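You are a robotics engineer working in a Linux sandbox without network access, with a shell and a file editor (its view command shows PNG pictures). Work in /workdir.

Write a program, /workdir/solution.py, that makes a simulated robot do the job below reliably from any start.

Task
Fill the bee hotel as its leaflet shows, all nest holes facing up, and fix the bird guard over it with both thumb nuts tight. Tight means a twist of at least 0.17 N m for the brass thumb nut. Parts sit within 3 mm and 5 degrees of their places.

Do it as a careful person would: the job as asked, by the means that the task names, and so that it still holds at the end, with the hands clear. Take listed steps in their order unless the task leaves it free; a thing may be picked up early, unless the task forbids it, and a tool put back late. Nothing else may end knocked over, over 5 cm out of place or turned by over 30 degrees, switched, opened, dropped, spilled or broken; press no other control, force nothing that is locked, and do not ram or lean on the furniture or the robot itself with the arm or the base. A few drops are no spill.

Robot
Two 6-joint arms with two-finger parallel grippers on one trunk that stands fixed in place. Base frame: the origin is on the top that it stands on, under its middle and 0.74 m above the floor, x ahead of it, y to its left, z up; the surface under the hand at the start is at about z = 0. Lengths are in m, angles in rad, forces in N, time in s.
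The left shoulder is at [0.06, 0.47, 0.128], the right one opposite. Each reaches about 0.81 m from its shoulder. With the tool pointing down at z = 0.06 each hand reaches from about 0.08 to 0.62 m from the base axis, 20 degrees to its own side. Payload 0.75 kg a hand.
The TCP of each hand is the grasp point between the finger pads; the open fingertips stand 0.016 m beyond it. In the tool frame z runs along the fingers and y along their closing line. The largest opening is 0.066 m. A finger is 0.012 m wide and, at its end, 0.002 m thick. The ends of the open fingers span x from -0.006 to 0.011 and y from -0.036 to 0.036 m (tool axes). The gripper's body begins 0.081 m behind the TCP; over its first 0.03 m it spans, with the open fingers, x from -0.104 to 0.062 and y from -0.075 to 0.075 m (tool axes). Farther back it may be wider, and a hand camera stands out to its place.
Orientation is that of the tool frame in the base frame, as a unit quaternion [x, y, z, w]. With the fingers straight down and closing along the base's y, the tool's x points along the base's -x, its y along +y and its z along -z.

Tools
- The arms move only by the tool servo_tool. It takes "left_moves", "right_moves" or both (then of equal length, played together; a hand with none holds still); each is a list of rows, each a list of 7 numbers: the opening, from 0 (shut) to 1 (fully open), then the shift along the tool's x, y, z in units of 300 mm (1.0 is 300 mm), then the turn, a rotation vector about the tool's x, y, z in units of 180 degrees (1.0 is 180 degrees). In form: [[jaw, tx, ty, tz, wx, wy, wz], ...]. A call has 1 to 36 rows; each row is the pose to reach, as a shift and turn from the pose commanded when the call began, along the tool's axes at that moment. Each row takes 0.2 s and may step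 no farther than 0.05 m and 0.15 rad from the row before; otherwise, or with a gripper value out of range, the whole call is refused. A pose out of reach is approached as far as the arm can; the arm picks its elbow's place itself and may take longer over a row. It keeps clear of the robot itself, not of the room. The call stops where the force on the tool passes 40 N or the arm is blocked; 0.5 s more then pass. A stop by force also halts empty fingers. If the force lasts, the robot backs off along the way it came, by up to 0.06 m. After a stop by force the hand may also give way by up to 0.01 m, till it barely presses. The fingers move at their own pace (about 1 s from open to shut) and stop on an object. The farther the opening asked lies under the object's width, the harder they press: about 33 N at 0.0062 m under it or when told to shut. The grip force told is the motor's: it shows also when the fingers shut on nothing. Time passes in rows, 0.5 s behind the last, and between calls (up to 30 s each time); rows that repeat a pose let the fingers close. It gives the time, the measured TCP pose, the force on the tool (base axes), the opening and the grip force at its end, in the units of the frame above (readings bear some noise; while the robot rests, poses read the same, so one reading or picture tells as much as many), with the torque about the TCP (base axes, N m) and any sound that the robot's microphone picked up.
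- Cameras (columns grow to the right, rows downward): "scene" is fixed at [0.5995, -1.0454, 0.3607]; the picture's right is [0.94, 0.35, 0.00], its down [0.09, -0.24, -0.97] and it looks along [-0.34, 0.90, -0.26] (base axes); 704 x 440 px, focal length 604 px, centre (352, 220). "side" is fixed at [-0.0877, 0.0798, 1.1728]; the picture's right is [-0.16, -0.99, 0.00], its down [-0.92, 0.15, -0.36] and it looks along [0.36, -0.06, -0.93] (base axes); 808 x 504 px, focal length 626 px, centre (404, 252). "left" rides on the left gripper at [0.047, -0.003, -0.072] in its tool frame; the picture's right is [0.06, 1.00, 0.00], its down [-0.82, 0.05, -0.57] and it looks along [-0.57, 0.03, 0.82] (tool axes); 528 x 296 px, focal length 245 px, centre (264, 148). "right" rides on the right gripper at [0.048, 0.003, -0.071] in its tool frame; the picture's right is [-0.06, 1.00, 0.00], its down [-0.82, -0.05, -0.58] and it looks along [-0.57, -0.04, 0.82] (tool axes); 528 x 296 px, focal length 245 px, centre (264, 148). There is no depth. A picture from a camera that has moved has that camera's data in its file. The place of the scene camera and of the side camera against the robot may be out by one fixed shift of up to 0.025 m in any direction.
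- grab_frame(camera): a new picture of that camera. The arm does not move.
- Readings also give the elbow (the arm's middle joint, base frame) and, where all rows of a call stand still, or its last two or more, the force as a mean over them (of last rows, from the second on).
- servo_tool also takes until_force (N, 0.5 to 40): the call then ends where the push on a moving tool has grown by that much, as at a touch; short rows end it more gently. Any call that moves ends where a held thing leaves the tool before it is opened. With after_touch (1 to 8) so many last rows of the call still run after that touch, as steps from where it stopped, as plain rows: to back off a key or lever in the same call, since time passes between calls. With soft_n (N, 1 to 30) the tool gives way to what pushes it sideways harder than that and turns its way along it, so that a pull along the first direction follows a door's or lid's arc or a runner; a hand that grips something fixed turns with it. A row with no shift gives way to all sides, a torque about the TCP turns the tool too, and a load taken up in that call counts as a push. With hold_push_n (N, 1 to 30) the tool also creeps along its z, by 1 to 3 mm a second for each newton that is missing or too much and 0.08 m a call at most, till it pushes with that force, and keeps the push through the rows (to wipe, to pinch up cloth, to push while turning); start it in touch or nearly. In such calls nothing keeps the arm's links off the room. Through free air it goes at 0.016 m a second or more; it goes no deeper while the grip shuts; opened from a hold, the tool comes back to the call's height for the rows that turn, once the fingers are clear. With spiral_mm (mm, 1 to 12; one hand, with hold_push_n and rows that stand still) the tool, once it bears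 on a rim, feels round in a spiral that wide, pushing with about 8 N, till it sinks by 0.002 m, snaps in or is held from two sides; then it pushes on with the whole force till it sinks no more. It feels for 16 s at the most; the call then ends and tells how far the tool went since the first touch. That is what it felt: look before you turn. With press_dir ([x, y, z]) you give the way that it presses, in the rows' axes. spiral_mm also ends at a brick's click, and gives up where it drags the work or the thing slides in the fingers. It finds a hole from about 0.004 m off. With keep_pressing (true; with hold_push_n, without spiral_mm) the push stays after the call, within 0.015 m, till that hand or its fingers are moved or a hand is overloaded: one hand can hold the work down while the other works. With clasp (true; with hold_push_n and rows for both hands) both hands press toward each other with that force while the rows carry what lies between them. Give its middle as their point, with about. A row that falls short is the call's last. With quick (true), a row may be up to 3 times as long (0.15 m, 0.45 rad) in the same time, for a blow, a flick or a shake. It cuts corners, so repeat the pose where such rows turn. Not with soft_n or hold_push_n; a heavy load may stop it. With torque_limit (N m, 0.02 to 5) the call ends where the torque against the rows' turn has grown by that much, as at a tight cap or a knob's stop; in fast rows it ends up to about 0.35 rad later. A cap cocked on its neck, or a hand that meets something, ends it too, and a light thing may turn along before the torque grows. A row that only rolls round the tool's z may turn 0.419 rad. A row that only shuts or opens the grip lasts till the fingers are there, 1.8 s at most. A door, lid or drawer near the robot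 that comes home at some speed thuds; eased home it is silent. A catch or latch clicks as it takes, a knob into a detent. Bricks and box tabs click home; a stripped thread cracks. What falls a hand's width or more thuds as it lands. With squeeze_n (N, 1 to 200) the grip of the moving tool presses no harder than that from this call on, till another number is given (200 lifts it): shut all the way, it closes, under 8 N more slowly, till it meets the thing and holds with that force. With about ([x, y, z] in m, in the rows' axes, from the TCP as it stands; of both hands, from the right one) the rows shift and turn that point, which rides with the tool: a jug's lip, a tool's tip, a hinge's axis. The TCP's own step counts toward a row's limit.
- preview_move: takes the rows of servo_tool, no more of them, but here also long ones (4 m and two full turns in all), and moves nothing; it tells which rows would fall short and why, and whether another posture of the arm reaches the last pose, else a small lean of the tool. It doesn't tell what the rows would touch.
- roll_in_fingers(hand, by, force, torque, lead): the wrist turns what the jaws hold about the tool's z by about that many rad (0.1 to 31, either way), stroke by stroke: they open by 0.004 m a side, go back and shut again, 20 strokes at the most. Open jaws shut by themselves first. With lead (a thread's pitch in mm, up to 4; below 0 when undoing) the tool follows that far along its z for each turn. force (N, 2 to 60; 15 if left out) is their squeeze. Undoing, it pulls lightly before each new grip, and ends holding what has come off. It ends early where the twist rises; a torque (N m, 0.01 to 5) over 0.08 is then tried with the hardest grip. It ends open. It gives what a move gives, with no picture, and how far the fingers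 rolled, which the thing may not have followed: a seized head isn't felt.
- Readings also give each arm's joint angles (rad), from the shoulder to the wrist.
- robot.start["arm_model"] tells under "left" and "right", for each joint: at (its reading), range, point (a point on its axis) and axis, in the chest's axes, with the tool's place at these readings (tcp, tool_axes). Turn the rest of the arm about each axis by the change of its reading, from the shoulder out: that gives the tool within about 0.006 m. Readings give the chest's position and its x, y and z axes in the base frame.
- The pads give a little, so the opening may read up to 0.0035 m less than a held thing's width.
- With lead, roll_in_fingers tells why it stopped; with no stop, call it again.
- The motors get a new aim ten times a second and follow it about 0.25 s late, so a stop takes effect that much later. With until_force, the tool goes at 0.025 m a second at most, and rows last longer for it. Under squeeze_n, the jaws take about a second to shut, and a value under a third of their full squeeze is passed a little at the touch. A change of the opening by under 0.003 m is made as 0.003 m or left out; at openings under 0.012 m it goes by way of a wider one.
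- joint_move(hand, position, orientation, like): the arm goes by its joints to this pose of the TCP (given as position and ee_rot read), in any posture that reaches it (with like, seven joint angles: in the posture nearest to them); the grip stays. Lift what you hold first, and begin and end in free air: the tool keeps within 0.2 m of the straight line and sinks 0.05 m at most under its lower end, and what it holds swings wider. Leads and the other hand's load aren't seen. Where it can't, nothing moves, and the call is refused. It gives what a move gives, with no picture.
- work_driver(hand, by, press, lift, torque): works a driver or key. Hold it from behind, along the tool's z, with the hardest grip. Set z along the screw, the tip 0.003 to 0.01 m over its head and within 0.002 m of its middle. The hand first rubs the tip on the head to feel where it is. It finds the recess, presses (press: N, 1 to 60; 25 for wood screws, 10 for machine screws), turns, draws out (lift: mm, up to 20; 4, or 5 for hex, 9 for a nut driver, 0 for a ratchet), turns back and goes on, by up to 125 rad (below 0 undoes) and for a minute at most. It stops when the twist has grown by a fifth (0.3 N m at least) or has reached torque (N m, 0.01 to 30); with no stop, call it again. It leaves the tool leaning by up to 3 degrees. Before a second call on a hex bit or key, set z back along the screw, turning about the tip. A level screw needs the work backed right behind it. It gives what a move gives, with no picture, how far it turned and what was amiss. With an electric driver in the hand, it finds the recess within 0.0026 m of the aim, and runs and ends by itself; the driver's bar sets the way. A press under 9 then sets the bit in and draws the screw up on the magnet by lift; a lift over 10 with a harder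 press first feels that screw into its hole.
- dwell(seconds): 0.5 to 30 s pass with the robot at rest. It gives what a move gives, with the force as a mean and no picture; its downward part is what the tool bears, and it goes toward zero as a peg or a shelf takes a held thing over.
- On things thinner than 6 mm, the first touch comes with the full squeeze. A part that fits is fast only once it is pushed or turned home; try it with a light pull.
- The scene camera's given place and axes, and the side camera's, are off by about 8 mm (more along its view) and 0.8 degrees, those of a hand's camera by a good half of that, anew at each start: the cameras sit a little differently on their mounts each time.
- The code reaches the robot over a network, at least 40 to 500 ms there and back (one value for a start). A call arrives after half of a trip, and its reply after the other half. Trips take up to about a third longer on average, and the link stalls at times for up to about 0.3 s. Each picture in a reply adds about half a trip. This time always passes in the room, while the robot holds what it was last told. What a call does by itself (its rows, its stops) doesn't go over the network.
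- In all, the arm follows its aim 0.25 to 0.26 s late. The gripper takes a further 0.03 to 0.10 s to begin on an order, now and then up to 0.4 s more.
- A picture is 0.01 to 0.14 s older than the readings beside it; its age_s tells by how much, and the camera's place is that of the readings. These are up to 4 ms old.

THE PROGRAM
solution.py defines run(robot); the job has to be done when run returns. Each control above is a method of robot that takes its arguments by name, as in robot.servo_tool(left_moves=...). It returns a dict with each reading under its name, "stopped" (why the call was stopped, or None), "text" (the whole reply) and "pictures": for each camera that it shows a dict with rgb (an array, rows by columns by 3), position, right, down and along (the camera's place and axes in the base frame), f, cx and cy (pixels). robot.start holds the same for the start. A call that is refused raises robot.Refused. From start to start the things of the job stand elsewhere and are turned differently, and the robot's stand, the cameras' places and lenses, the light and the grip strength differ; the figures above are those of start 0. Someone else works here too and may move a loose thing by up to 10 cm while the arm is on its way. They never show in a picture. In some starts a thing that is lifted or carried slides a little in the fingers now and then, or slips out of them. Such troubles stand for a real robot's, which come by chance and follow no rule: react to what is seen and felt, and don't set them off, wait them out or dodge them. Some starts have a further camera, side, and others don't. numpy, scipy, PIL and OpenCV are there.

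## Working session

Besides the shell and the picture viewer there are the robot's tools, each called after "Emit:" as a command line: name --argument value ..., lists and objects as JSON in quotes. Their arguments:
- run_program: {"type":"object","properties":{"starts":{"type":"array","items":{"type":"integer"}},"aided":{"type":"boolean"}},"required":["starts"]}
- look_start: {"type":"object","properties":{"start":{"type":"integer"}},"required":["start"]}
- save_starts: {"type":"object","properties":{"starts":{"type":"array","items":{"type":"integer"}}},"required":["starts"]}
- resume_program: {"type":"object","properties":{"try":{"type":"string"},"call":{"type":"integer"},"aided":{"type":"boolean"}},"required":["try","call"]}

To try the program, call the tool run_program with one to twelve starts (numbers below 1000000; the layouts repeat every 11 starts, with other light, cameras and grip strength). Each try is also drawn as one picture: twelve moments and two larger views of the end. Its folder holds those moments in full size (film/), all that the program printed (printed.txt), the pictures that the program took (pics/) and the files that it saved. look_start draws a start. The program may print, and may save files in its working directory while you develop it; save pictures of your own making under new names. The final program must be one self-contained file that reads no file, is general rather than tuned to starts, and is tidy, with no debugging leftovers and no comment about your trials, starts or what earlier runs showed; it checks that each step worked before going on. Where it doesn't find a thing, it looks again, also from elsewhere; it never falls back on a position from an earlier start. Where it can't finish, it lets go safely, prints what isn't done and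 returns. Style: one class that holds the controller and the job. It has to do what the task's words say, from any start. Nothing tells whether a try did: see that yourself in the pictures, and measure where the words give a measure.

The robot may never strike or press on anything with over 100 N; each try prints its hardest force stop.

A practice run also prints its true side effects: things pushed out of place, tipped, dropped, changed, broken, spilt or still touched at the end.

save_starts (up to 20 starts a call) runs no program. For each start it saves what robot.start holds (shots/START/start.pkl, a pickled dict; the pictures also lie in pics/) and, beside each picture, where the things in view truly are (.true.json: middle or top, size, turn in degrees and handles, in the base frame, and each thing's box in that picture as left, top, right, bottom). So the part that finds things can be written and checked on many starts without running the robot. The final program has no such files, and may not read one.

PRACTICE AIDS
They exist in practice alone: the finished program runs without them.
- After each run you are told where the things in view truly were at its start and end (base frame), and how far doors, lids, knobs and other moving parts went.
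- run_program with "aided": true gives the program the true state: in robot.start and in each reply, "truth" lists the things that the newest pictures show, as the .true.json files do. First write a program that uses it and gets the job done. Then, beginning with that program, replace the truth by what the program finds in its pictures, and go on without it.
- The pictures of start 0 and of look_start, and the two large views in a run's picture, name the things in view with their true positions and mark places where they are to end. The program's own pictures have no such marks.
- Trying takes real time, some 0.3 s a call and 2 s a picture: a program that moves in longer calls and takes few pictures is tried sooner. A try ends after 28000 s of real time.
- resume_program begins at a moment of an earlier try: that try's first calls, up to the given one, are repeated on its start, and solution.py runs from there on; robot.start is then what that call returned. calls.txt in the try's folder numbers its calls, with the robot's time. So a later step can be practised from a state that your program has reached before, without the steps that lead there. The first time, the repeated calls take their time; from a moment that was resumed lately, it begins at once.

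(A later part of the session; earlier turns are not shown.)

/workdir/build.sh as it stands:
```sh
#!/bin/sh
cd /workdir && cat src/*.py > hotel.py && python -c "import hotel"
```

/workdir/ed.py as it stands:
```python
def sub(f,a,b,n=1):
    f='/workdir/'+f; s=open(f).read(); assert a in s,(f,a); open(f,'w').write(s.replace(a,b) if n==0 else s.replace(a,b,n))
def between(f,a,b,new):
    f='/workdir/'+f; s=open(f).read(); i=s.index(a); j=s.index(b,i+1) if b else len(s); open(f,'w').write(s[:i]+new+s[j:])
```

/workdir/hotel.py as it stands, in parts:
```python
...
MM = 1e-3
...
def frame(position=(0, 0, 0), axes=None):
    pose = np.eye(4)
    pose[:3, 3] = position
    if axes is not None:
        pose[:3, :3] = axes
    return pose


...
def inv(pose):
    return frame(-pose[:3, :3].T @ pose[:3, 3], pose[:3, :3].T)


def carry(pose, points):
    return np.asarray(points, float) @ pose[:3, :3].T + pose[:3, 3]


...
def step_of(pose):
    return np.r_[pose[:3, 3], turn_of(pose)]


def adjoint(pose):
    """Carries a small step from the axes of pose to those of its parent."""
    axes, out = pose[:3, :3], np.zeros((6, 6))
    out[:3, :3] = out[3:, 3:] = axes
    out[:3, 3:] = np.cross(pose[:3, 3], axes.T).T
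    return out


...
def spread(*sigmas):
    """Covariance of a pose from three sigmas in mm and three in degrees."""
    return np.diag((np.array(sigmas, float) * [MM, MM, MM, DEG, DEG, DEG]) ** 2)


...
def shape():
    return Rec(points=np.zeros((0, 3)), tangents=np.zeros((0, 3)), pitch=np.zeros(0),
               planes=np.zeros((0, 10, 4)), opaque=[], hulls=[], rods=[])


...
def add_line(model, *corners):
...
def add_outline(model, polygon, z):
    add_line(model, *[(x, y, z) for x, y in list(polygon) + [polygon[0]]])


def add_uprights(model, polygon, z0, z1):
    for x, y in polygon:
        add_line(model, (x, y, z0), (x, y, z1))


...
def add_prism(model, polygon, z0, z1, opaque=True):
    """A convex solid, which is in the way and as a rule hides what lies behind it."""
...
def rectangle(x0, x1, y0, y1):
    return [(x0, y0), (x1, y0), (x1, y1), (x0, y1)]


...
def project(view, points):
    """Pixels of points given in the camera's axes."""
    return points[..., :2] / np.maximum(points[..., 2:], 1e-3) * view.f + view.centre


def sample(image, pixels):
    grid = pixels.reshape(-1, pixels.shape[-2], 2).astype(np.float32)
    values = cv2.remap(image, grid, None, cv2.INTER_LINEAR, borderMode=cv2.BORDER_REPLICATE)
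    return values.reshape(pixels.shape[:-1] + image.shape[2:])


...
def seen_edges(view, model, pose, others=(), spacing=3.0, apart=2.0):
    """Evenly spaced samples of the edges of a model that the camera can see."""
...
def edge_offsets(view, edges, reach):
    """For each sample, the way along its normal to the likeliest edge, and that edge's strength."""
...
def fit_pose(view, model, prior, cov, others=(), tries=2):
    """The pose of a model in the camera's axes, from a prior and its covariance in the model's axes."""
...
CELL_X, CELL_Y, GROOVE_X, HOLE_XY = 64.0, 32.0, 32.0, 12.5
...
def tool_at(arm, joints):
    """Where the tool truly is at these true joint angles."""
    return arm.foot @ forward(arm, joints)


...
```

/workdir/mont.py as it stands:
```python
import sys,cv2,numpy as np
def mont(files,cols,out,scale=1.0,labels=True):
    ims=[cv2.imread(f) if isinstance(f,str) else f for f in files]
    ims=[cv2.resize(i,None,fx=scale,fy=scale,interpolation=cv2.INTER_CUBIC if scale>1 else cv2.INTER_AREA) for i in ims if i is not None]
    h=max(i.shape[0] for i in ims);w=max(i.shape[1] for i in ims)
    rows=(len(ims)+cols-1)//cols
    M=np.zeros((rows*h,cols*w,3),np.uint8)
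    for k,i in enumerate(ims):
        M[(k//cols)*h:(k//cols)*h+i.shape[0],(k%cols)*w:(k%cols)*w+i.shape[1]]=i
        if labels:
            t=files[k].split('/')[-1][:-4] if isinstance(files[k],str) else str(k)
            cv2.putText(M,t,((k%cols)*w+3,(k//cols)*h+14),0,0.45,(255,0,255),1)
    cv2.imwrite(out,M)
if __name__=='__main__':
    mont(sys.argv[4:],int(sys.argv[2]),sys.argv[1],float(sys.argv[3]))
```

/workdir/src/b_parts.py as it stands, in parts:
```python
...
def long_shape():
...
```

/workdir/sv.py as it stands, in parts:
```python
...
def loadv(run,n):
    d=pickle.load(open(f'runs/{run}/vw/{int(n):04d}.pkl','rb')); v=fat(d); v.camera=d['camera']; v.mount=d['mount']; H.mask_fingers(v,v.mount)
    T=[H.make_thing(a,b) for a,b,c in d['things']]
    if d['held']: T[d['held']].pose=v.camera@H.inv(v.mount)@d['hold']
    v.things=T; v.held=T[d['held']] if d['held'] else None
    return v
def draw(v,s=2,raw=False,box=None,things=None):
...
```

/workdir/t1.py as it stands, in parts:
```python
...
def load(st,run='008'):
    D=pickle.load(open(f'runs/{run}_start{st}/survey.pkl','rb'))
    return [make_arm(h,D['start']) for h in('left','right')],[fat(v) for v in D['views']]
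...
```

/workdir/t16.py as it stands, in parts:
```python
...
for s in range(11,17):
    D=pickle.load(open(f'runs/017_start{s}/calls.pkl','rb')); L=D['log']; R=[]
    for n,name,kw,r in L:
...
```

```bash
cd /workdir && cat cl.py; python cl.py 017_start14 1093 1100 | cut -c1-220
```

```text
"""call readings: python cl.py RUN a b"""
import sys,pickle,numpy as np
np.set_printoptions(linewidth=200,suppress=True,precision=1)
d=pickle.load(open(f'runs/{sys.argv[1]}/calls.pkl','rb')); a,b=int(sys.argv[2]),int(sys.argv[3]); side='left'
for n,name,kw,r in d['log']:
    if a<=n<=b and name!='grab_frame':
        side='left' if ('left_moves' in kw or kw.get('hand')=='left') else 'right'
        rows=kw.get(side+'_moves',[[0]*7]); l=np.array(rows[-1])
        print(n,'%.0f'%r['t'],side[0],len(rows),'d',(l[1:4]*300),(l[4:]*180),'pos',np.array(r[side+'_position'])*1e3,'spin %.2f gap %.1f g %.0f'%(r[side+'_joint angles'][6],r[side+'_finger_gap']*1e3,r[side+'_grasp_force']),'F',np.array(r[side+'_wrist_force']),'Tz',r[side+'_ft_torque'][2],(r['stopped'] or '')[:60],*[l for l in r['text'].split('\n') if 'sound' in l or 'heard' in l])
1093 2200 l 8 d [-5.7  1.7 24.9] [-0.1 -1.1  0.2] pos [305.9 210.1 142. ] spin 2.85 gap 37.5 g 0 F [0.  0.9 4.8] Tz -0.03 
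1094 2202 l 1 d [0. 0. 0.] [0. 0. 0.] pos [306.3 210.8 140.7] spin 2.85 gap 24.0 g 14 F [ 3.1 -2.3  9.6] Tz -0.06 
1095 2206 l 11 d [ 0.8 -0.5 -8. ] [ 0.8  0.8 80.2] pos [306.6 210.8 141. ] spin 1.46 gap 23.7 g 14 F [-2.   2.5 -8.8] Tz 0.05 
1096 2208 l 10 d [0. 0. 0.] [ 0.  -0.  79.7] pos [305.7 209.5 141.3] spin 0.08 gap 24.3 g 16 F [-1.7 -1.4 -3.8] Tz 0.13 
1097 2212 l 10 d [0. 0. 0.] [-0.  -0.  79.7] pos [309.5 214.6 141.5] spin -1.31 gap 22.8 g 15 F [ 2.2  2.2 -2.9] Tz 0.12 
1098 2215 l 10 d [0. 0. 0.] [-0.  -0.  79.7] pos [309.6 211.7 142.1] spin -2.22 gap 0.0 g 25 F [ 2.6 -2.4  2.8] Tz -0.01 stopped in row 7 (left hand): the held thing left the tool; 
1099 2217 l 1 d [0. 0. 0.] [0. 0. 0.] pos [309.6 211.7 142. ] spin -2.22 gap 36.9 g 0 F [ 1.4 -0.7  0.9] Tz -0.05 
1100 2219 l 4 d [ -0.4   1.3 -24. ] [-0.8  0.6  0.3] pos [309.5 211.8 155.4] spin -2.22 gap 36.9 g 0 F [ 1.1 -1.6 -8.6] Tz 0.02 
```

```bash
cd /workdir && awk '$1>=71 && $1<=122 && $3!="~"' runs/017_start14/log.txt | cut -c1-170; cat t13.py; cat t14.py
```

```text
71 134 calibrated [13, 12] [0.32 0.11 4.7 ] [1.  0.8 0.9 1.3 0.6 1.5 1.1 0.8 0.6 0.7 0.9 0.8 0.9 1.  1.4 0.7 1.  0.8 1.  0.6 0.7 0.6 0.7 0.5 0.8]
71 134 found case:0.00 leaf:0.00 tube:0.96 shor:0.95 bamb:0.93 shor:0.96 oak :0.98 birc:0.92 nut:0.91 blue:0.94 nut:0.87 long:0.90 loft:0.89 rack:0.88 reed:0.88 guar:0.85
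71 134 CHECKPOINT 0 call 71
71 134 STEP long divider left lean 0 cost 0.1 goal [0.32 0.11 0.01]
76 172   sight case match 0.91 n 422 [ 0.17  0.26 -0.09  0.08  0.05  0.05]
76 172   sight long divider match 0.89 n 180 [-0.05  0.31  0.62  0.34  0.09 -0.08]
76 172   sight loft match 0.95 n 174 [-0.41  0.47  0.04  0.16  0.   -0.1 ]
76 172   sight guard match 0.92 n 295 [ 0.55  0.17 -0.01 -0.16 -0.02  0.08]
79 178   sight long divider match 0.78 n 180 [-0.19  0.07  0.44  0.49  0.34 -0.1 ]
82 186   approached 2 [-0.03 -0.1   0.89] 0.10
83 187   gripped 12.90 32.70
85 189   held match 0.71/0.68 n 322 [ 3.71 -0.01  1.77 -0.36 -1.62  0.26] gap 12.90
87 195   held match 0.57/0.51 n 209 [ 0.06  0.37 -0.08  0.38 -0.05 -0.09] gap 12.90
87 195   sight case match 0.86 n 480 [-0.63 -0.3   0.19 -0.11 -0.02 -0.04]
89 198   held match 0.57/0.63 n 315 [-5.02 -0.48 -0.28 -0.46 10.95  0.27] gap 13.20
89 198   sight case match 0.84 n 493 [ 1.66 -0.09  0.05  0.09  0.06  0.32]
100 227   approached 11 [ 0.04 -0.45 -1.17] 0.46
102 229   held match 0.55/0.66 n 279 [ 5.41 -0.22 -7.53 -0.13  0.6  -0.31] gap 12.90
102 229   dipped -14.24 [ 5.53  0.83  0.43 -0.13 -0.23]
103 232   BLOCKED at 37.73
106 236   held match 0.65/0.65 n 281 [ 0.12  0.04  0.13  0.06 -0.05  0.08] gap 12.90
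106 236   sight case match 0.85 n 472 [2.12 0.1  0.31 0.12 0.06 0.27]
112 252   approached 6 [ 0.11  0.35 -0.59] 0.36
114 254   held match 0.67/0.69 n 282 [ 0.32 -0.32  0.74 -0.19 -0.13 -0.2 ] gap 12.90
114 254   dipped -3.62 [ 1.04  0.07  0.34 -0.84 -0.03]
116 258   BLOCKED at 39.71
119 262   held match 0.67/0.74 n 271 [-4.35  0.54 -1.24  0.33  4.26  0.72] gap 12.90
119 262   sight case match 0.83 n 473 [ 0.22 -0.08  0.44  0.08  0.03 -0.07]
121 268   approached 2 [ 0.28 -0.   -0.37] 0.40
"""offline in-hand fits: old vs new"""
import sys,glob,pickle,time,numpy as np,sv
from hotel import *
np.set_printoptions(linewidth=200,suppress=True,precision=1)
U=[1e3,1e3,1e3,57.3,57.3,57.3]
def old(view,thing,hold,others):
    lever=adjoint(inv(hold)@frame(thing.kind.pad)); spin=2 if thing.kind.facings>4 else .5
    near,far=(fit_pose(view,thing.model,inv(view.mount)@hold,lever@d@lever.T,others,t) for d,t in((spread(1,.4,1,.6,2,spin),1),(spread(3.5,.4,7,.6,7,spin),4)))
    return far if evidence(far)>evidence(near)+4+.02*near.count else near
def new(view,thing,hold,others):
    spin=2 if thing.kind.facings>4 else .5
    fits=[]
    for slide,d,t in [(0,spread(1,.4,1,.6,2,spin),1)]+[(s,spread(3.5,.4,4,.6,6,spin),2) for s in(-7,0,7,14,21)]:
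        h=hold@frame(UP*-slide*MM); lever=adjoint(inv(h)@frame(thing.kind.pad))
        fits.append(fit_pose(view,thing.model,inv(view.mount)@h,lever@d@lever.T,others,t))
    near=fits[0]; far=max(fits[1:],key=evidence)
    return far if evidence(far)>evidence(near)+4+.02*near.count else near
if __name__=='__main__':
  run=sys.argv[1]; a,b=int(sys.argv[2]),int(sys.argv[3]); T=[0,0]; N=0
  for f in sorted(glob.glob(f'runs/{run}/vw/*.pkl')):
    n=int(f[-8:-4])
    if not a<=n<=b or not pickle.load(open(f,'rb'))['held']: continue
    v=sv.loadv(run,n); th=v.held; hold=v.mount@inv(v.camera)@th.pose
    others=seen_from(v,[o for o in v.things if o is not th and np.linalg.norm(o.pose[:2,3]-th.pose[:2,3])<.25])
    R=[]; N+=1
    for i,g in enumerate((old,new)): t=time.time(); R.append(g(v,th,hold,others)); T[i]+=time.time()-t
    d=step_of(inv(R[0].pose)@R[1].pose)*U
    if np.abs(d).max()>1.5 or len(sys.argv)>4: print(n,th.name[:6],'old %.2f/%d new %.2f/%d'%(R[0].match,R[0].count,R[1].match,R[1].count),d,'pad',carry(inv(v.mount@R[1].pose),th.kind.pad)*1e3)
  print(N,T)
import sys,pickle,numpy as np,sv,cv2
from hotel import *
from mont import mont
np.set_printoptions(linewidth=200,suppress=True,precision=1)
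run='017_start14'; ims=[]
h0=None
for n in (85,89,102,119):
    v=sv.loadv(run,n); th=v.held; hold=v.mount@inv(v.camera)@th.pose
    if h0 is None: h0=hold
    others=seen_from(v,[o for o in v.things if o is not th and np.linalg.norm(o.pose[:2,3]-th.pose[:2,3])<.25])
    R=[]; P=frame(th.kind.pad)
    for x in range(-20,21,5):
      for z in range(-5,31,5):
        for a in range(-30,31,10):
            h=P@nudge(np.array([x*MM,0,z*MM,0,a*DEG,0]))@inv(P)@h0; lever=adjoint(inv(h)@P)
            p=inv(v.mount)@h; f=refine_pose(v,th.model,p,p,lever@spread(3,.4,3,.6,6,.5)@lever.T,others,(8,5,3,2,1.5)); R.append(f)
    R.sort(key=lambda f:-evidence(f))
    for f in R[:3]: print(n,'%.2f/%d'%(f.match,f.count),step_of(inv(P)@v.mount@f.pose@inv(h0)@P)*[1e3,1e3,1e3,57,57,57],carry(inv(v.mount@f.pose),th.kind.pad)*1e3)
    th.pose=v.camera@R[0].pose; ims.append(sv.draw(v,2.5,False,(190,0,380,296),[th]))
mont(ims,4,'v/a.png',labels=False)
```

```bash
cd /workdir && for s in 11 12 13 15 16; do echo == $s; awk '$1>=71 && $1<=110 && ($3=="held"||$3=="STEP"||$3=="bottom")' runs/017_start$s/log.txt | cut -c1-170; done
```

```text
== 11
71 111 STEP long divider left lean 10 cost 0.4 goal [ 0.31 -0.02  0.01]
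85 163   held match 0.77/0.78 n 185 [ 0.03  0.58 -0.15  0.58  0.1  -0.05] gap 12.90
87 169   held match 0.73/0.73 n 186 [-0.11  0.06 -0.09  0.04  0.09 -0.05] gap 12.90
89 172   held match 0.79/0.79 n 190 [-1.88 -0.37 -0.88 -0.47  1.15  0.09] gap 12.90
93 178   held match 0.74/0.77 n 193 [-0.49 -0.14 -0.25 -0.13  0.27  0.01] gap 12.90
101 191   held match 0.77/0.76 n 188 [ 0.43  0.59  0.23  0.68 -0.06 -0.06] gap 12.90
101 191   bottom -1.50 2.47
104 194 STEP short divider right lean 20 cost 0.7 goal [0.31 0.02 0.01]
== 12
71 109 STEP long divider left lean 0 cost 0.1 goal [0.25 0.16 0.01]
85 160   held match 0.77/0.77 n 168 [-1.22 -0.34 -1.15 -0.18  0.73 -0.09] gap 12.90
88 167   held match 0.70/0.70 n 314 [ 0.02 -0.72  0.05 -0.76 -0.05  0.11] gap 12.90
90 170   held match 0.75/0.75 n 314 [ 0.01  0.01  0.02 -0.07 -0.   -0.04] gap 12.90
99 187   held match 0.80/0.68 n 217 [ 0.07  0.22 -0.06  0.29 -0.13 -0.17] gap 12.90
107 199   held match 0.76/0.76 n 190 [-0.46  0.24  0.01  0.28  0.72 -0.08] gap 12.90
107 199   bottom -1.50 0.44
110 203 STEP short divider right lean 0 cost 1.8 goal [ 0.1  -0.22  0.  ]
== 13
71 108 STEP long divider left lean 0 cost 0.0 goal [0.32 0.13 0.01]
85 158   held match 0.73/0.73 n 212 [-1.38  0.26  0.59  0.28  1.23  0.  ] gap 13.00
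87 163   held match 0.65/0.65 n 214 [ 0.69 -0.42 -1.03 -0.3  -0.69 -0.02] gap 13.00
89 166   held match 0.70/0.74 n 224 [-0.99  0.78 -0.5   0.71  0.83  0.07] gap 13.00
95 177   held match 0.70/0.72 n 213 [ 0.02 -0.09  0.05 -0.22 -0.03  0.04] gap 13.00
103 188   held match 0.70/0.73 n 212 [-1.62 -0.37 -0.91 -0.35  0.79  0.1 ] gap 13.00
103 188   bottom -1.50 0.62
106 192 STEP short divider right lean 0 cost 0.7 goal [ 0.12 -0.12  0.  ]
== 15
71 116 STEP long divider left lean 0 cost 0.3 goal [0.34 0.05 0.01]
85 168   held match 0.85/0.85 n 190 [-0.66  0.18 -1.13  0.16  0.67 -0.04] gap 12.90
88 176   held match 0.76/0.77 n 196 [ 0.15 -0.36 -0.17 -0.36 -0.51 -0.01] gap 12.90
90 179   held match 0.71/0.71 n 192 [-0.17 -0.11 -0.05 -0.17  0.23  0.02] gap 12.90
97 192   held match 0.82/0.82 n 192 [-0.07  0.02  0.04  0.12  0.22 -0.09] gap 12.90
105 205   held match 0.79/0.78 n 188 [-0.22  0.06 -0.    0.09  0.24 -0.15] gap 12.90
105 205   bottom -1.50 0.50
108 209 STEP short divider right lean 20 cost 0.9 goal [0.31 0.06 0.01]
== 16
71 119 STEP long divider left lean 0 cost 0.2 goal [0.27 0.01 0.01]
85 172   held match 0.87/0.85 n 202 [-1.62  0.49 -1.28  0.38  1.36  0.26] gap 13.20
88 180   held match 0.68/0.87 n 213 [ 0.24 -0.09 -7.34 -0.13 -0.29  0.3 ] gap 13.20
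91 182   held match 0.84/0.86 n 213 [ 0.86 -0.01  0.47  0.02 -0.61 -0.07] gap 13.20
95 190   held match 0.81/0.80 n 212 [-0.22  0.16  0.04  0.19  0.34 -0.24] gap 13.20
103 202   held match 0.86/0.86 n 211 [-1.18 -0.05 -0.33  0.01  1.11  0.01] gap 13.20
103 202   bottom -1.50 0.74
106 206 STEP short divider right lean 20 cost 0.5 goal [0.23 0.   0.01]
```

```bash
cd /workdir && python - <<'E'
import sv,cv2
from mont import mont
ims=[]
for run,n in (('017_start14',85),('017_start14',87),('017_start14',89),('017_start14',102),('017_start16',88)):
    v=sv.loadv(run,n); ims.append(sv.draw(v,3,True,(215,0,330,296)).copy())
mont(ims,5,'v/a.png',labels=False)
E
```

```text
(no output)
```

View /workdir/v/a.png

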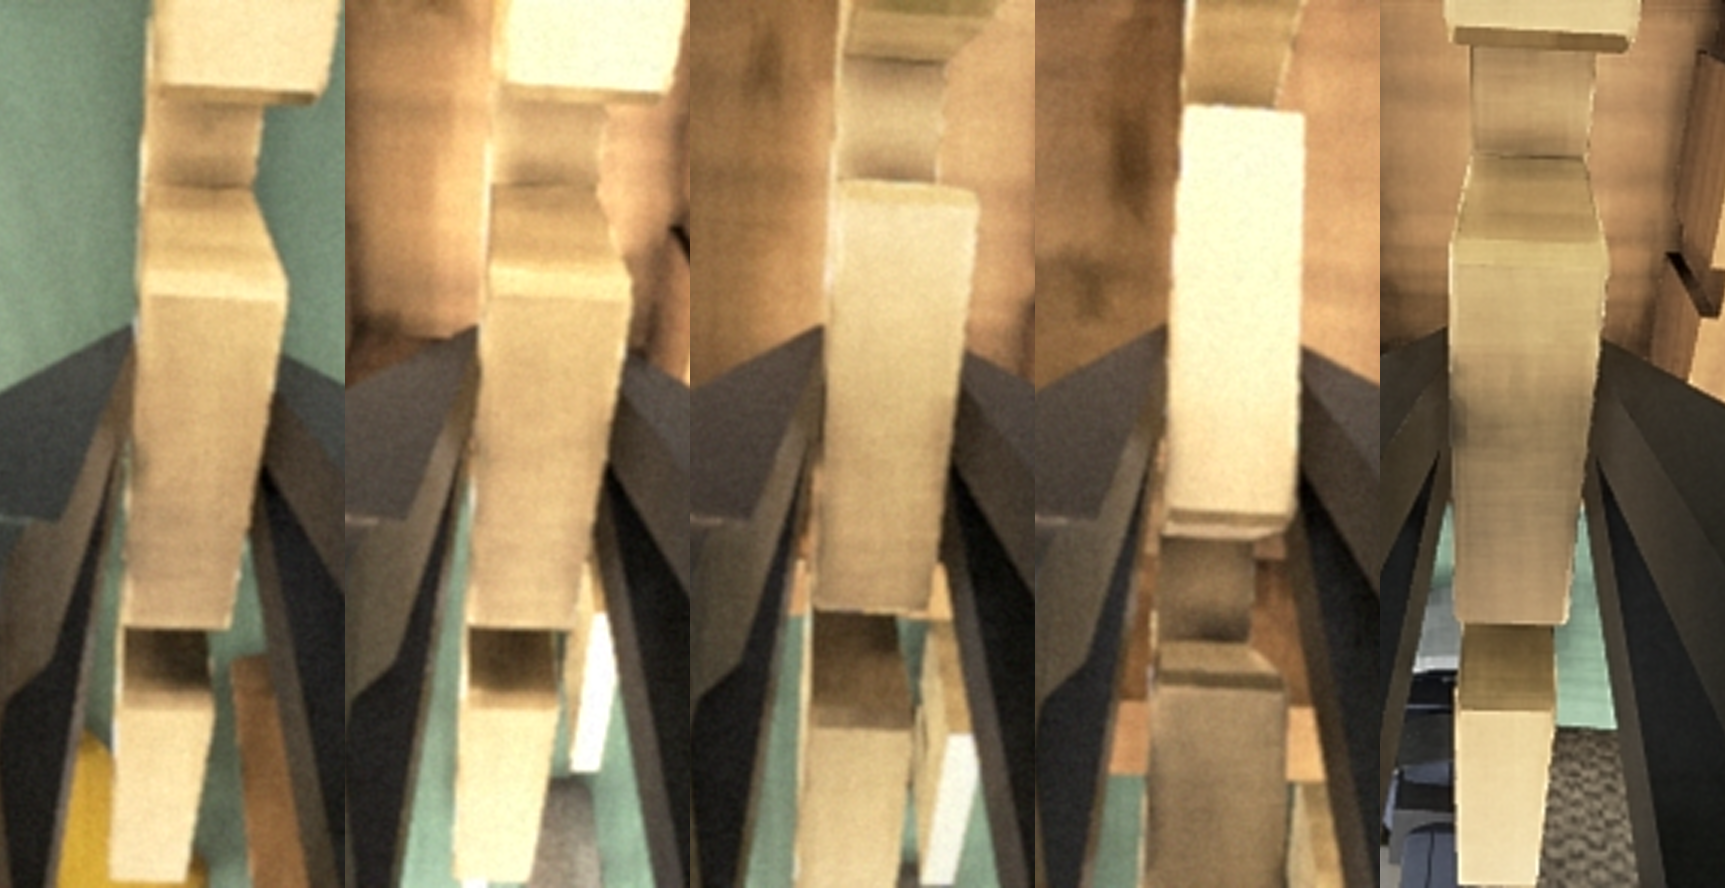

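```bash
cd /workdir && cat > t17.py <<'E'
import sv,cv2,glob,pickle,numpy as np
from hotel import *
from mont import mont
# side views of the standing long divider, rectified on its face
ims=[];C=[]
for run in ('017_start16','017_start15','017_start11','017_start13'):
  S=pickle.load(open(f'runs/{run}/state_0.pkl','rb')); P=[d['pose'] for d in S['things'] if d['name']=='long divider'][0]
  arms=[Rec(**a) for a in S['arms']]
  for f in sorted(glob.glob(f'runs/{run}/vw/*.pkl')):
    n=int(f[-8:-4])
    if n>80: break
    v=sv.loadv(run,n); a=arms[v.side=='right']; v.camera=tool_at(a,v.read+a.offsets)@a.camera
    e=carry(inv(P),v.camera[:3,3])
    s=np.sign(e[1]); pts=carry(inv(v.camera)@P,np.array([(x,s*.007,.06) for x in(-.05,.05)])); px=project(v,pts)
    if (px>5).all() and (px<v.size-5).all(): C.append((abs(e[1])/np.linalg.norm(e)**2,run,n,v,P,s))
C.sort(key=lambda c:-c[0])
for q,run,n,v,P,s in C[:4]:
    X,Z=np.meshgrid(np.arange(-100,100,.125),np.arange(70,-5,-.125))
    px=project(v,carry(inv(v.camera)@P,np.dstack([X,0*X+7*s,Z])*MM))
    im=sample(v.rgb,px)[:,:,::-1].astype(np.uint8).copy(); ims.append(im[:400]); print(run,n,q)
mont(ims,1,'v/a.png',labels=False)
E
python t17.py
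```

```text
017_start16 10 0.8793553092604774
017_start15 59 0.528965947225591
017_start11 10 0.5102439686886061
017_start16 59 0.457280351369824
```

View /workdir/v/a.png

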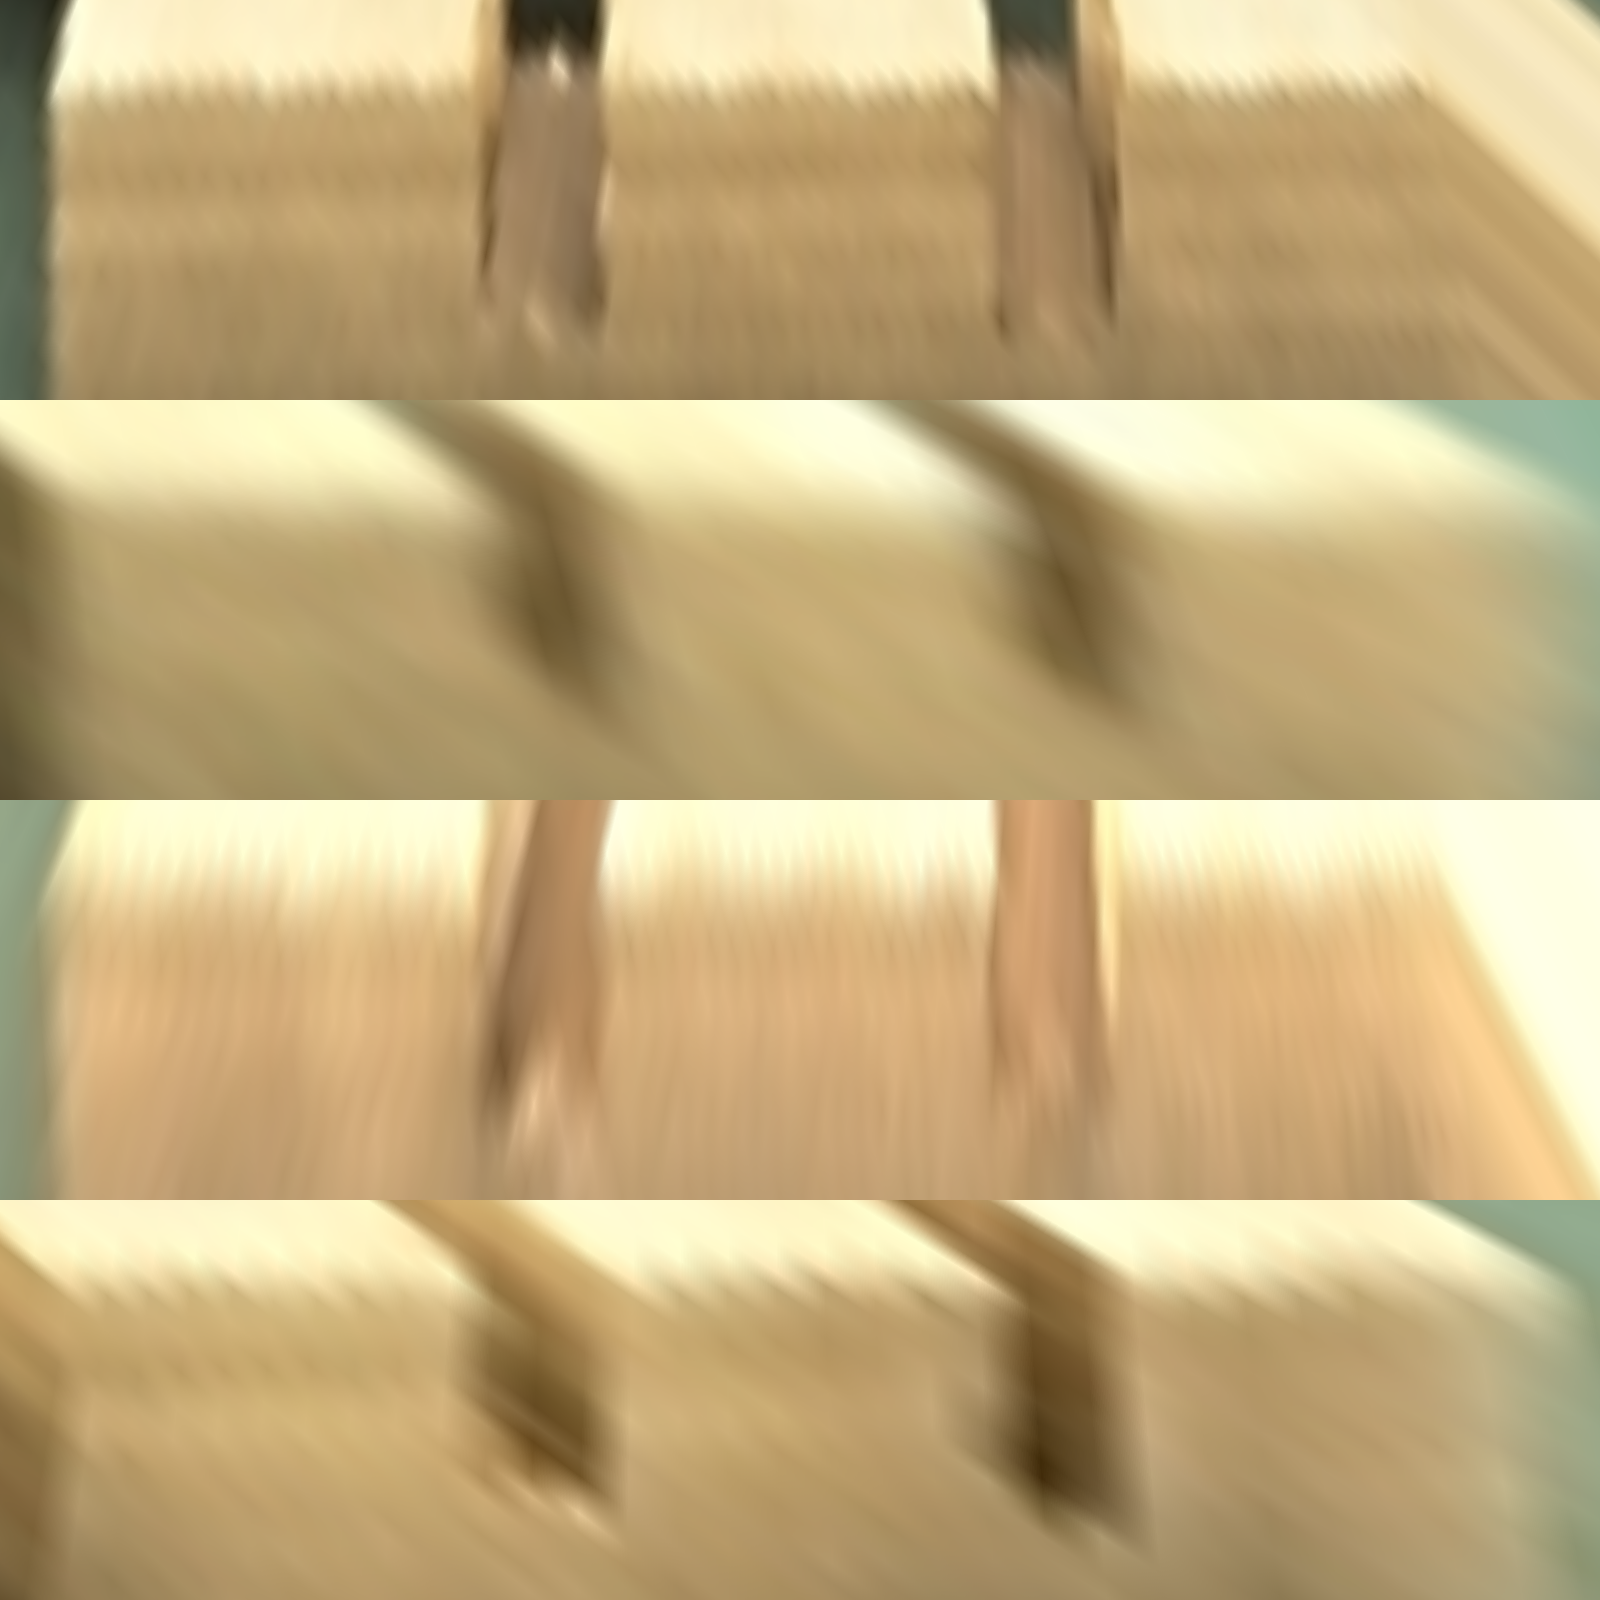

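```bash
cd /workdir && cat > t17.py <<'E'
import sv,cv2,glob,pickle,numpy as np
from hotel import *
from mont import mont
np.set_printoptions(precision=2,suppress=True,linewidth=170)
def make(a,b,w=7.5,zb=30):
    model = shape()
    board = rectangle(-93.5, 93.5, -7, 7)
    add_prism(model, board, 0, zb); add_outline(model, board, 0); add_uprights(model, board, 0, 60)
    steps = [-93.5, -GROOVE_X - w, -GROOVE_X + w, GROOVE_X - w, GROOVE_X + w, 93.5]
    for i in (0, 2, 4):
        add_prism(model, rectangle(steps[i], steps[i + 1], -7, 7), zb, 60-b)
        top=rectangle(steps[i]+a*(i>0), steps[i + 1]-a*(i<4), -7, 7)
        add_prism(model, top, zb, 60); add_outline(model,top,60)
    for i in (1, 3):
        r=rectangle(steps[i], steps[i + 1], -7, 7)
        add_outline(model, r, zb); add_uprights(model,r,zb,60-b)
        if b:
          for x in steps[i:i+2]: add_line(model,(x,-7,60-b),(x,7,60-b))
    return model
V=[]
for s,ns in ((11,(85,87,89)),(12,(85,88,90)),(13,(85,87,89)),(15,(85,88,90)),(16,(85,91,95)),(14,(85,87))):
  for n in ns:
    v=sv.loadv(f'017_start{s}',n); V.append((s,n,v,v.mount@inv(v.camera)@v.held.pose))
def run(M,show=False):
    R=[]
    for s,n,v,h in V:
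        if (s,n)==(14,87): h=V[-2][3]
        lever=adjoint(inv(h)@frame(v.held.kind.pad))
        p=inv(v.mount)@h
        f=fit_pose(v,M,p,lever@spread(1.5,.4,1.5,.6,2,.5)@lever.T,[],1)
        e=seen_edges(v,M,f.pose); o,st=edge_offsets(v,e,2.5); cross=np.abs(e.normals[:,1])>0.8
        R.append((f.match,np.mean(((np.abs(o)<0.8)*np.clip(st/8,0,1))[cross])))
        if show: print(s,n,np.array(R[-1]),f.count,step_of(inv(p)@f.pose)*[1e3,1e3,1e3,57,57,57])
    return np.mean(R,0)
if __name__=='__main__':
  print(run(make(0,0)))
  for a in (0.5,1,1.5,2):
    print(a,[run(make(a,b)) for b in (1,2,3,4)])
E
time python t17.py
```

```text
[0.74 0.69]
0.5 [array([0.71, 0.59], dtype=float32), array([0.73, 0.57], dtype=float32), array([0.71, 0.54], dtype=float32), array([0.72, 0.56], dtype=float32)]
1 [array([0.74, 0.62], dtype=float32), array([0.75, 0.65], dtype=float32), array([0.73, 0.57], dtype=float32), array([0.74, 0.6 ], dtype=float32)]
1.5 [array([0.76, 0.63], dtype=float32), array([0.85, 0.88], dtype=float32), array([0.79, 0.72], dtype=float32), array([0.77, 0.67], dtype=float32)]
2 [array([0.76, 0.67], dtype=float32), array([0.73, 0.58], dtype=float32), array([0.71, 0.57], dtype=float32), array([0.73, 0.56], dtype=float32)]
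real	0m10.843s
user	0m20.190s
sys	0m0.885s
```

```bash
cd /workdir && cat > t18.py <<'E'
from t17 import *
for a in (1.25,1.5,1.75):
    print(a,[run(make(a,b)).round(2).tolist() for b in (1.5,1.75,2,2.25,2.5)])
print([run(make(1.5,2,w)).round(2).tolist() for w in (7.25,7.4,7.6)],[run(make(1.5,2,7.5,z)).round(2).tolist() for z in (29,29.5,30.5)])
run(make(1.5,2),True)
E
python t18.py
```

```text
1.25 [[0.7699999809265137, 0.6499999761581421], [0.7799999713897705, 0.7200000286102295], [0.8100000023841858, 0.7599999904632568], [0.800000011920929, 0.7599999904632568], [0.7900000214576721, 0.7200000286102295]]
1.5 [[0.7799999713897705, 0.699999988079071], [0.8399999737739563, 0.8399999737739563], [0.8500000238418579, 0.8799999952316284], [0.8600000143051147, 0.8600000143051147], [0.8299999833106995, 0.8299999833106995]]
1.75 [[0.7300000190734863, 0.6100000143051147], [0.7400000095367432, 0.6200000047683716], [0.800000011920929, 0.7599999904632568], [0.7599999904632568, 0.6499999761581421], [0.75, 0.6399999856948853]]
[[0.7900000214576721, 0.7599999904632568], [0.8399999737739563, 0.8700000047683716], [0.8299999833106995, 0.8199999928474426]] [[0.8399999737739563, 0.8500000238418579], [0.8399999737739563, 0.8600000143051147], [0.8500000238418579, 0.8799999952316284]]
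11 85 [0.92 0.92] 217 [-0.18  0.51  0.36  0.52 -0.24 -0.03]
11 87 [0.95 0.99] 210 [-0.14  0.11  0.52  0.06 -0.34 -0.  ]
11 89 [0.89 0.96] 213 [-0.21  0.1   0.52  0.04 -0.33  0.08]
12 85 [0.92 0.96] 317 [-0.28 -0.22  0.46 -0.51 -0.23  0.18]
12 88 [0.81 0.83] 269 [ 0.78 -0.79  1.48 -1.08 -0.91  0.21]
12 90 [0.87 0.94] 274 [ 0.81 -0.01  1.47 -0.32 -0.86  0.08]
13 85 [0.84 0.82] 242 [-1.32  0.19 -0.29  0.27 -0.23  0.17]
13 87 [0.76 0.81] 248 [-0.19 -0.37 -1.05 -0.27 -1.23  0.04]
13 89 [0.82 0.83] 244 [-0.93  0.69 -0.1   0.61 -0.51  0.12]
15 85 [0.88 0.99] 205 [ 0.13 -0.03  0.18 -0.12 -0.21 -0.  ]
15 88 [0.83 0.79] 206 [ 0.62  0.02  1.27 -0.03 -0.84  0.01]
15 90 [0.82 0.8 ] 206 [ 0.47  0.27  1.43  0.16 -0.32  0.09]
16 85 [0.96 0.98] 234 [-0.59  0.31  0.18  0.17  0.36  0.22]
16 91 [0.9  0.88] 241 [ 1.14 -0.09  1.62 -0.07 -1.1  -0.06]
16 95 [0.88 0.88] 237 [-0.08  0.09  1.18  0.06  0.02 -0.22]
14 85 [0.86 0.86] 197 [ 0.64 -0.07  0.56 -0.13 -0.42  0.  ]
14 87 [0.59 0.79] 356 [ 0.96 -0.94  0.44 -0.92 -0.68  0.01]
```

```bash
cd /workdir && python - <<'E'
from ed import *
between('src/b_parts.py','def long_shape','def short_shape','''def long_shape():
    """Its two notches open upward and have chamfered mouths."""
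    model = shape()
    board = rectangle(-93.5, 93.5, -7, 7)
    add_prism(model, board, 0, 30)
    add_outline(model, board, 0)
    add_uprights(model, board, 0, 60)
    steps = [-93.5, -GROOVE_X - 7.5, -GROOVE_X + 7.5, GROOVE_X - 7.5, GROOVE_X + 7.5, 93.5]
    for i in (0, 2, 4):
        top = rectangle(steps[i] + 1.5 * (i > 0), steps[i + 1] - 1.5 * (i < 4), -7, 7)
        add_prism(model, rectangle(steps[i], steps[i + 1], -7, 7), 30, 58)
        add_prism(model, top, 30, 60)
        add_outline(model, top, 60)
    for i in (1, 3):
        notch = rectangle(steps[i], steps[i + 1], -7, 7)
        add_outline(model, notch, 30)
        add_uprights(model, notch, 30, 58)
    for x in steps[1:5]:
        add_line(model, (x, -7, 58), (x, 7, 58))
    return model


''')
E
./build.sh; awk '$1>=772 && $1<=917 && $3!="~" && ($3=="dipped"||$3=="held"||$4=="tube"||$3=="approached")' runs/017_start14/log.txt | cut -c1-130 | head -60
```

```text
772 1561   sight tube holder match 0.91 n 140 [-1.4  -0.51  0.37  0.34 -0.18 -0.65]
772 1561   sight tube match 0.73 n 71 [-0.11 -0.1  -0.24  0.22  0.5  -0.  ]
772 1561 STEP tube right lean 28 cost 2.1 goal [0.3  0.09 0.03]
779 1578   sight tube match 0.77 n 93 [-1.26 -0.44  0.35 -0.14  0.06 -0.  ]
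782 1585   approached 2 [ 0.21 -0.57  0.52] 0.57
785 1589   held match 0.91/0.91 n 110 [-0.14  1.02  0.21  1.04  0.58 -1.11] gap 11.10
787 1596   held match 0.79/0.80 n 108 [-1.44  0.22  0.12  0.14  1.03  0.13] gap 11.10
787 1596   sight tube holder match 0.00 n 0 [ 0.  0.  0. -0. -0. -0.]
789 1599   held match 0.77/0.85 n 105 [-0.6   0.1  -0.27  0.04  0.65  0.15] gap 11.10
789 1599   sight tube holder match 0.93 n 30 [-0.2   0.16 -0.15 -0.04 -0.04  0.1 ]
792 1608   approached 3 [0.23 0.13 0.23] 0.23
794 1609   held match 0.82/0.83 n 100 [ 0.08 -0.22 -0.21 -0.08  0.28  0.18] gap 11.10
794 1609   dipped -0.66 [ 0.15 -0.32  0.06  0.2   0.18]
797 1614   held match 0.73/0.81 n 98 [-0.1  -0.01 -0.87  0.39  1.48 -0.03] gap 11.10
797 1614   sight tube holder match 1.00 n 28 [-0.2  -0.2   0.07  0.05 -0.05  0.22]
801 1625   approached 4 [0.14 0.07 0.37] 0.14
803 1627   held match 0.85/0.84 n 91 [-2.1   0.35  0.1   0.22  1.27  0.09] gap 11.10
803 1627   dipped -1.81 [-2.14  0.12  0.55  1.28 -0.1 ]
806 1631   held match 0.81/0.77 n 96 [ 0.78 -0.39  0.22 -0.38 -0.92  0.15] gap 11.10
806 1631   sight tube holder match 1.00 n 25 [-0.07 -0.12 -0.22  0.07 -0.01 -0.  ]
808 1637   approached 2 [ 0.17 -0.13 -1.27] 0.17
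810 1639   held match 0.84/0.81 n 98 [-0.25  0.01 -0.03 -0.07  0.2   0.16] gap 11.10
810 1639   dipped -1.08 [-0.15 -0.31  0.16  0.24  0.18]
813 1643   held match 0.73/0.77 n 102 [ 0.59 -0.18  0.27 -0.24 -0.74  0.06] gap 11.10
813 1643   sight tube holder match 1.00 n 26 [-0.04 -0.22 -0.17  0.1   0.    0.13]
821 1666   approached 8 [0.16 0.12 0.14] 0.16
823 1667   held match 0.83/0.87 n 101 [-0.71  0.25 -0.25  0.33  0.76 -0.17] gap 11.10
823 1667   dipped -0.98 [-1.06 -0.35  0.58  0.67 -0.26]
826 1672   held match 0.83/0.82 n 101 [ 1.58 -0.44  0.81 -0.53 -1.78  0.09] gap 11.10
826 1672   sight tube holder match 0.92 n 26 [-0.1  -0.13 -0.02  0.05 -0.06  0.22]
828 1678   approached 2 [-0.08  0.22  0.52] 0.22
830 1680   held match 0.85/0.84 n 100 [-0.84  0.34 -0.15  0.22  0.56 -0.08] gap 11.10
830 1680   dipped -0.47 [-0.43  0.19  0.37  0.59 -0.08]
833 1684   held match 0.82/0.83 n 97 [ 0.27 -0.05  0.   -0.03 -0.16 -0.01] gap 11.10
833 1684   sight tube holder match 1.00 n 26 [ 0.05 -0.1  -0.03  0.04 -0.01 -0.01]
834 1687   approached 1 [ 0.18 -0.05  0.48] 0.18
836 1689   held match 0.86/0.89 n 100 [-0.39  0.09  0.02  0.06  0.25 -0.  ] gap 11.10
836 1689   dipped -0.54 [-0.82  0.61  0.18  0.28 -0.08]
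839 1693   held match 0.84/0.83 n 99 [ 0.26 -0.05  0.07 -0.05 -0.23 -0.01] gap 11.10
839 1693   sight tube holder match 0.96 n 27 [-0.04 -0.08 -0.06  0.04 -0.01  0.21]
841 1699   approached 2 [0.19 0.35 0.19] 0.35
843 1701   held match 0.84/0.83 n 99 [-0.24  0.09  0.04  0.1   0.09 -0.09] gap 11.10
843 1701   dipped -0.38 [-0.08  0.65  0.27  0.1  -0.32]
846 1705   held match 0.82/0.82 n 99 [ 0.44 -0.13  0.01 -0.1  -0.24  0.05] gap 11.10
846 1705   sight tube holder match 1.00 n 28 [ 0.02 -0.02 -0.04  0.02  0.    0.08]
847 1708   approached 1 [ 0.18 -0.15  0.29] 0.18
849 1710   held match 0.90/0.89 n 99 [-0.05  0.01 -0.    0.02  0.06 -0.01] gap 11.10
849 1710   dipped -0.29 [-0.64  0.66  0.14  0.06 -0.16]
852 1714   held match 0.83/0.77 n 103 [ 0.2  -0.05  0.09 -0.07 -0.24  0.01] gap 11.10
852 1714   sight tube holder match 0.96 n 27 [ 0.06 -0.02 -0.04  0.02  0.01 -0.04]
854 1720   approached 2 [ 0.34 -0.08 -0.78] 0.34
856 1722   held match 0.85/0.86 n 102 [-0.07 -0.02  0.18 -0.08 -0.09  0.08] gap 11.10
856 1722   dipped -0.33 [-0.95 -0.53  0.07 -0.24 -0.1 ]
859 1726   held match 0.82/0.85 n 103 [ 0.16 -0.05  0.11 -0.08 -0.25  0.01] gap 11.10
859 1726   sight tube holder match 1.00 n 29 [-0.03 -0.06  0.11  0.   -0.02 -0.17]
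862 1735   approached 3 [-0.33 -0.04  0.83] 0.33
864 1737   held match 0.84/0.89 n 103 [ 0.42 -0.23  0.31 -0.24 -0.58  0.11] gap 11.10
864 1737   dipped 0.16 [-0.27  0.4  -0.1  -0.63 -0.1 ]
867 1741   held match 0.80/0.81 n 105 [-0.13  0.08  0.17  0.   -0.18 -0.06] gap 11.10
867 1741   sight tube holder match 1.00 n 30 [ 0.12 -0.04  0.26  0.   -0.   -0.3 ]
```

```bash
cd /workdir && python - <<'E'
import sv,cv2
from mont import mont
ims=[]
for n,raw in ((789,True),(789,False),(836,False)):
    v=sv.loadv('017_start14',n); ims.append(sv.draw(v,4,raw,(200,30,330,240)).copy())
mont(ims,3,'v/a.png',labels=False)
E
awk '$1>=867 && $1<=917 && $3!="~" && ($3=="dipped"||$3=="bottom"||$4=="tube")' runs/017_start14/log.txt | cut -c1-130 | tail -14;  awk '$1>=760 && $1<=790 && $4=="case"' runs/017_start14/log.txt | cut -c1-130
```

```text
870 1746   dipped 0.42 [-0.48 -1.1   0.04 -0.26 -0.13]
873 1750   sight tube holder match 1.00 n 26 [-0.02  0.16  0.12 -0.05 -0.03 -0.12]
876 1755   dipped 0.28 [ 0.69 -0.47 -0.03 -0.09  0.01]
879 1759   sight tube holder match 0.93 n 29 [-0.06 -0.2  -0.14  0.08 -0.01  0.22]
884 1770   dipped 0.08 [ 0.19  0.36  0.07  0.02 -0.09]
887 1774   sight tube holder match 1.00 n 29 [-0.07  0.03 -0.09  0.01 -0.    0.24]
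892 1785   dipped 0.68 [-0.25  0.98  0.06 -0.23 -0.11]
895 1789   sight tube holder match 1.00 n 27 [-0.11 -0.04 -0.13  0.03  0.    0.31]
898 1794   dipped 0.72 [-0.18  1.37  0.04 -0.14  0.01]
901 1798   sight tube holder match 1.00 n 30 [ 0.04 -0.13 -0.03  0.05  0.02 -0.18]
907 1812   dipped -7.97 [-2.68  1.36  0.67  0.75  0.18]
914 1823   bottom 6.50 6.69
917 1827   sight tube holder match 0.94 n 118 [ 0.03  0.64  0.22 -0.44 -0.02 -0.63]
917 1827   sight tube match 0.69 n 68 [-0.34  0.12 -0.18 -0.02  0.29  0.  ]
772 1561   sight case match 0.95 n 222 [-0.25 -0.21 -0.34  0.17  0.11  0.16]
787 1596   sight case match 0.95 n 244 [-0.7   0.3  -0.31  0.13 -0.07 -0.13]
789 1599   sight case match 0.97 n 248 [ 0.58  0.21 -0.51  0.21 -0.   -0.04]
```

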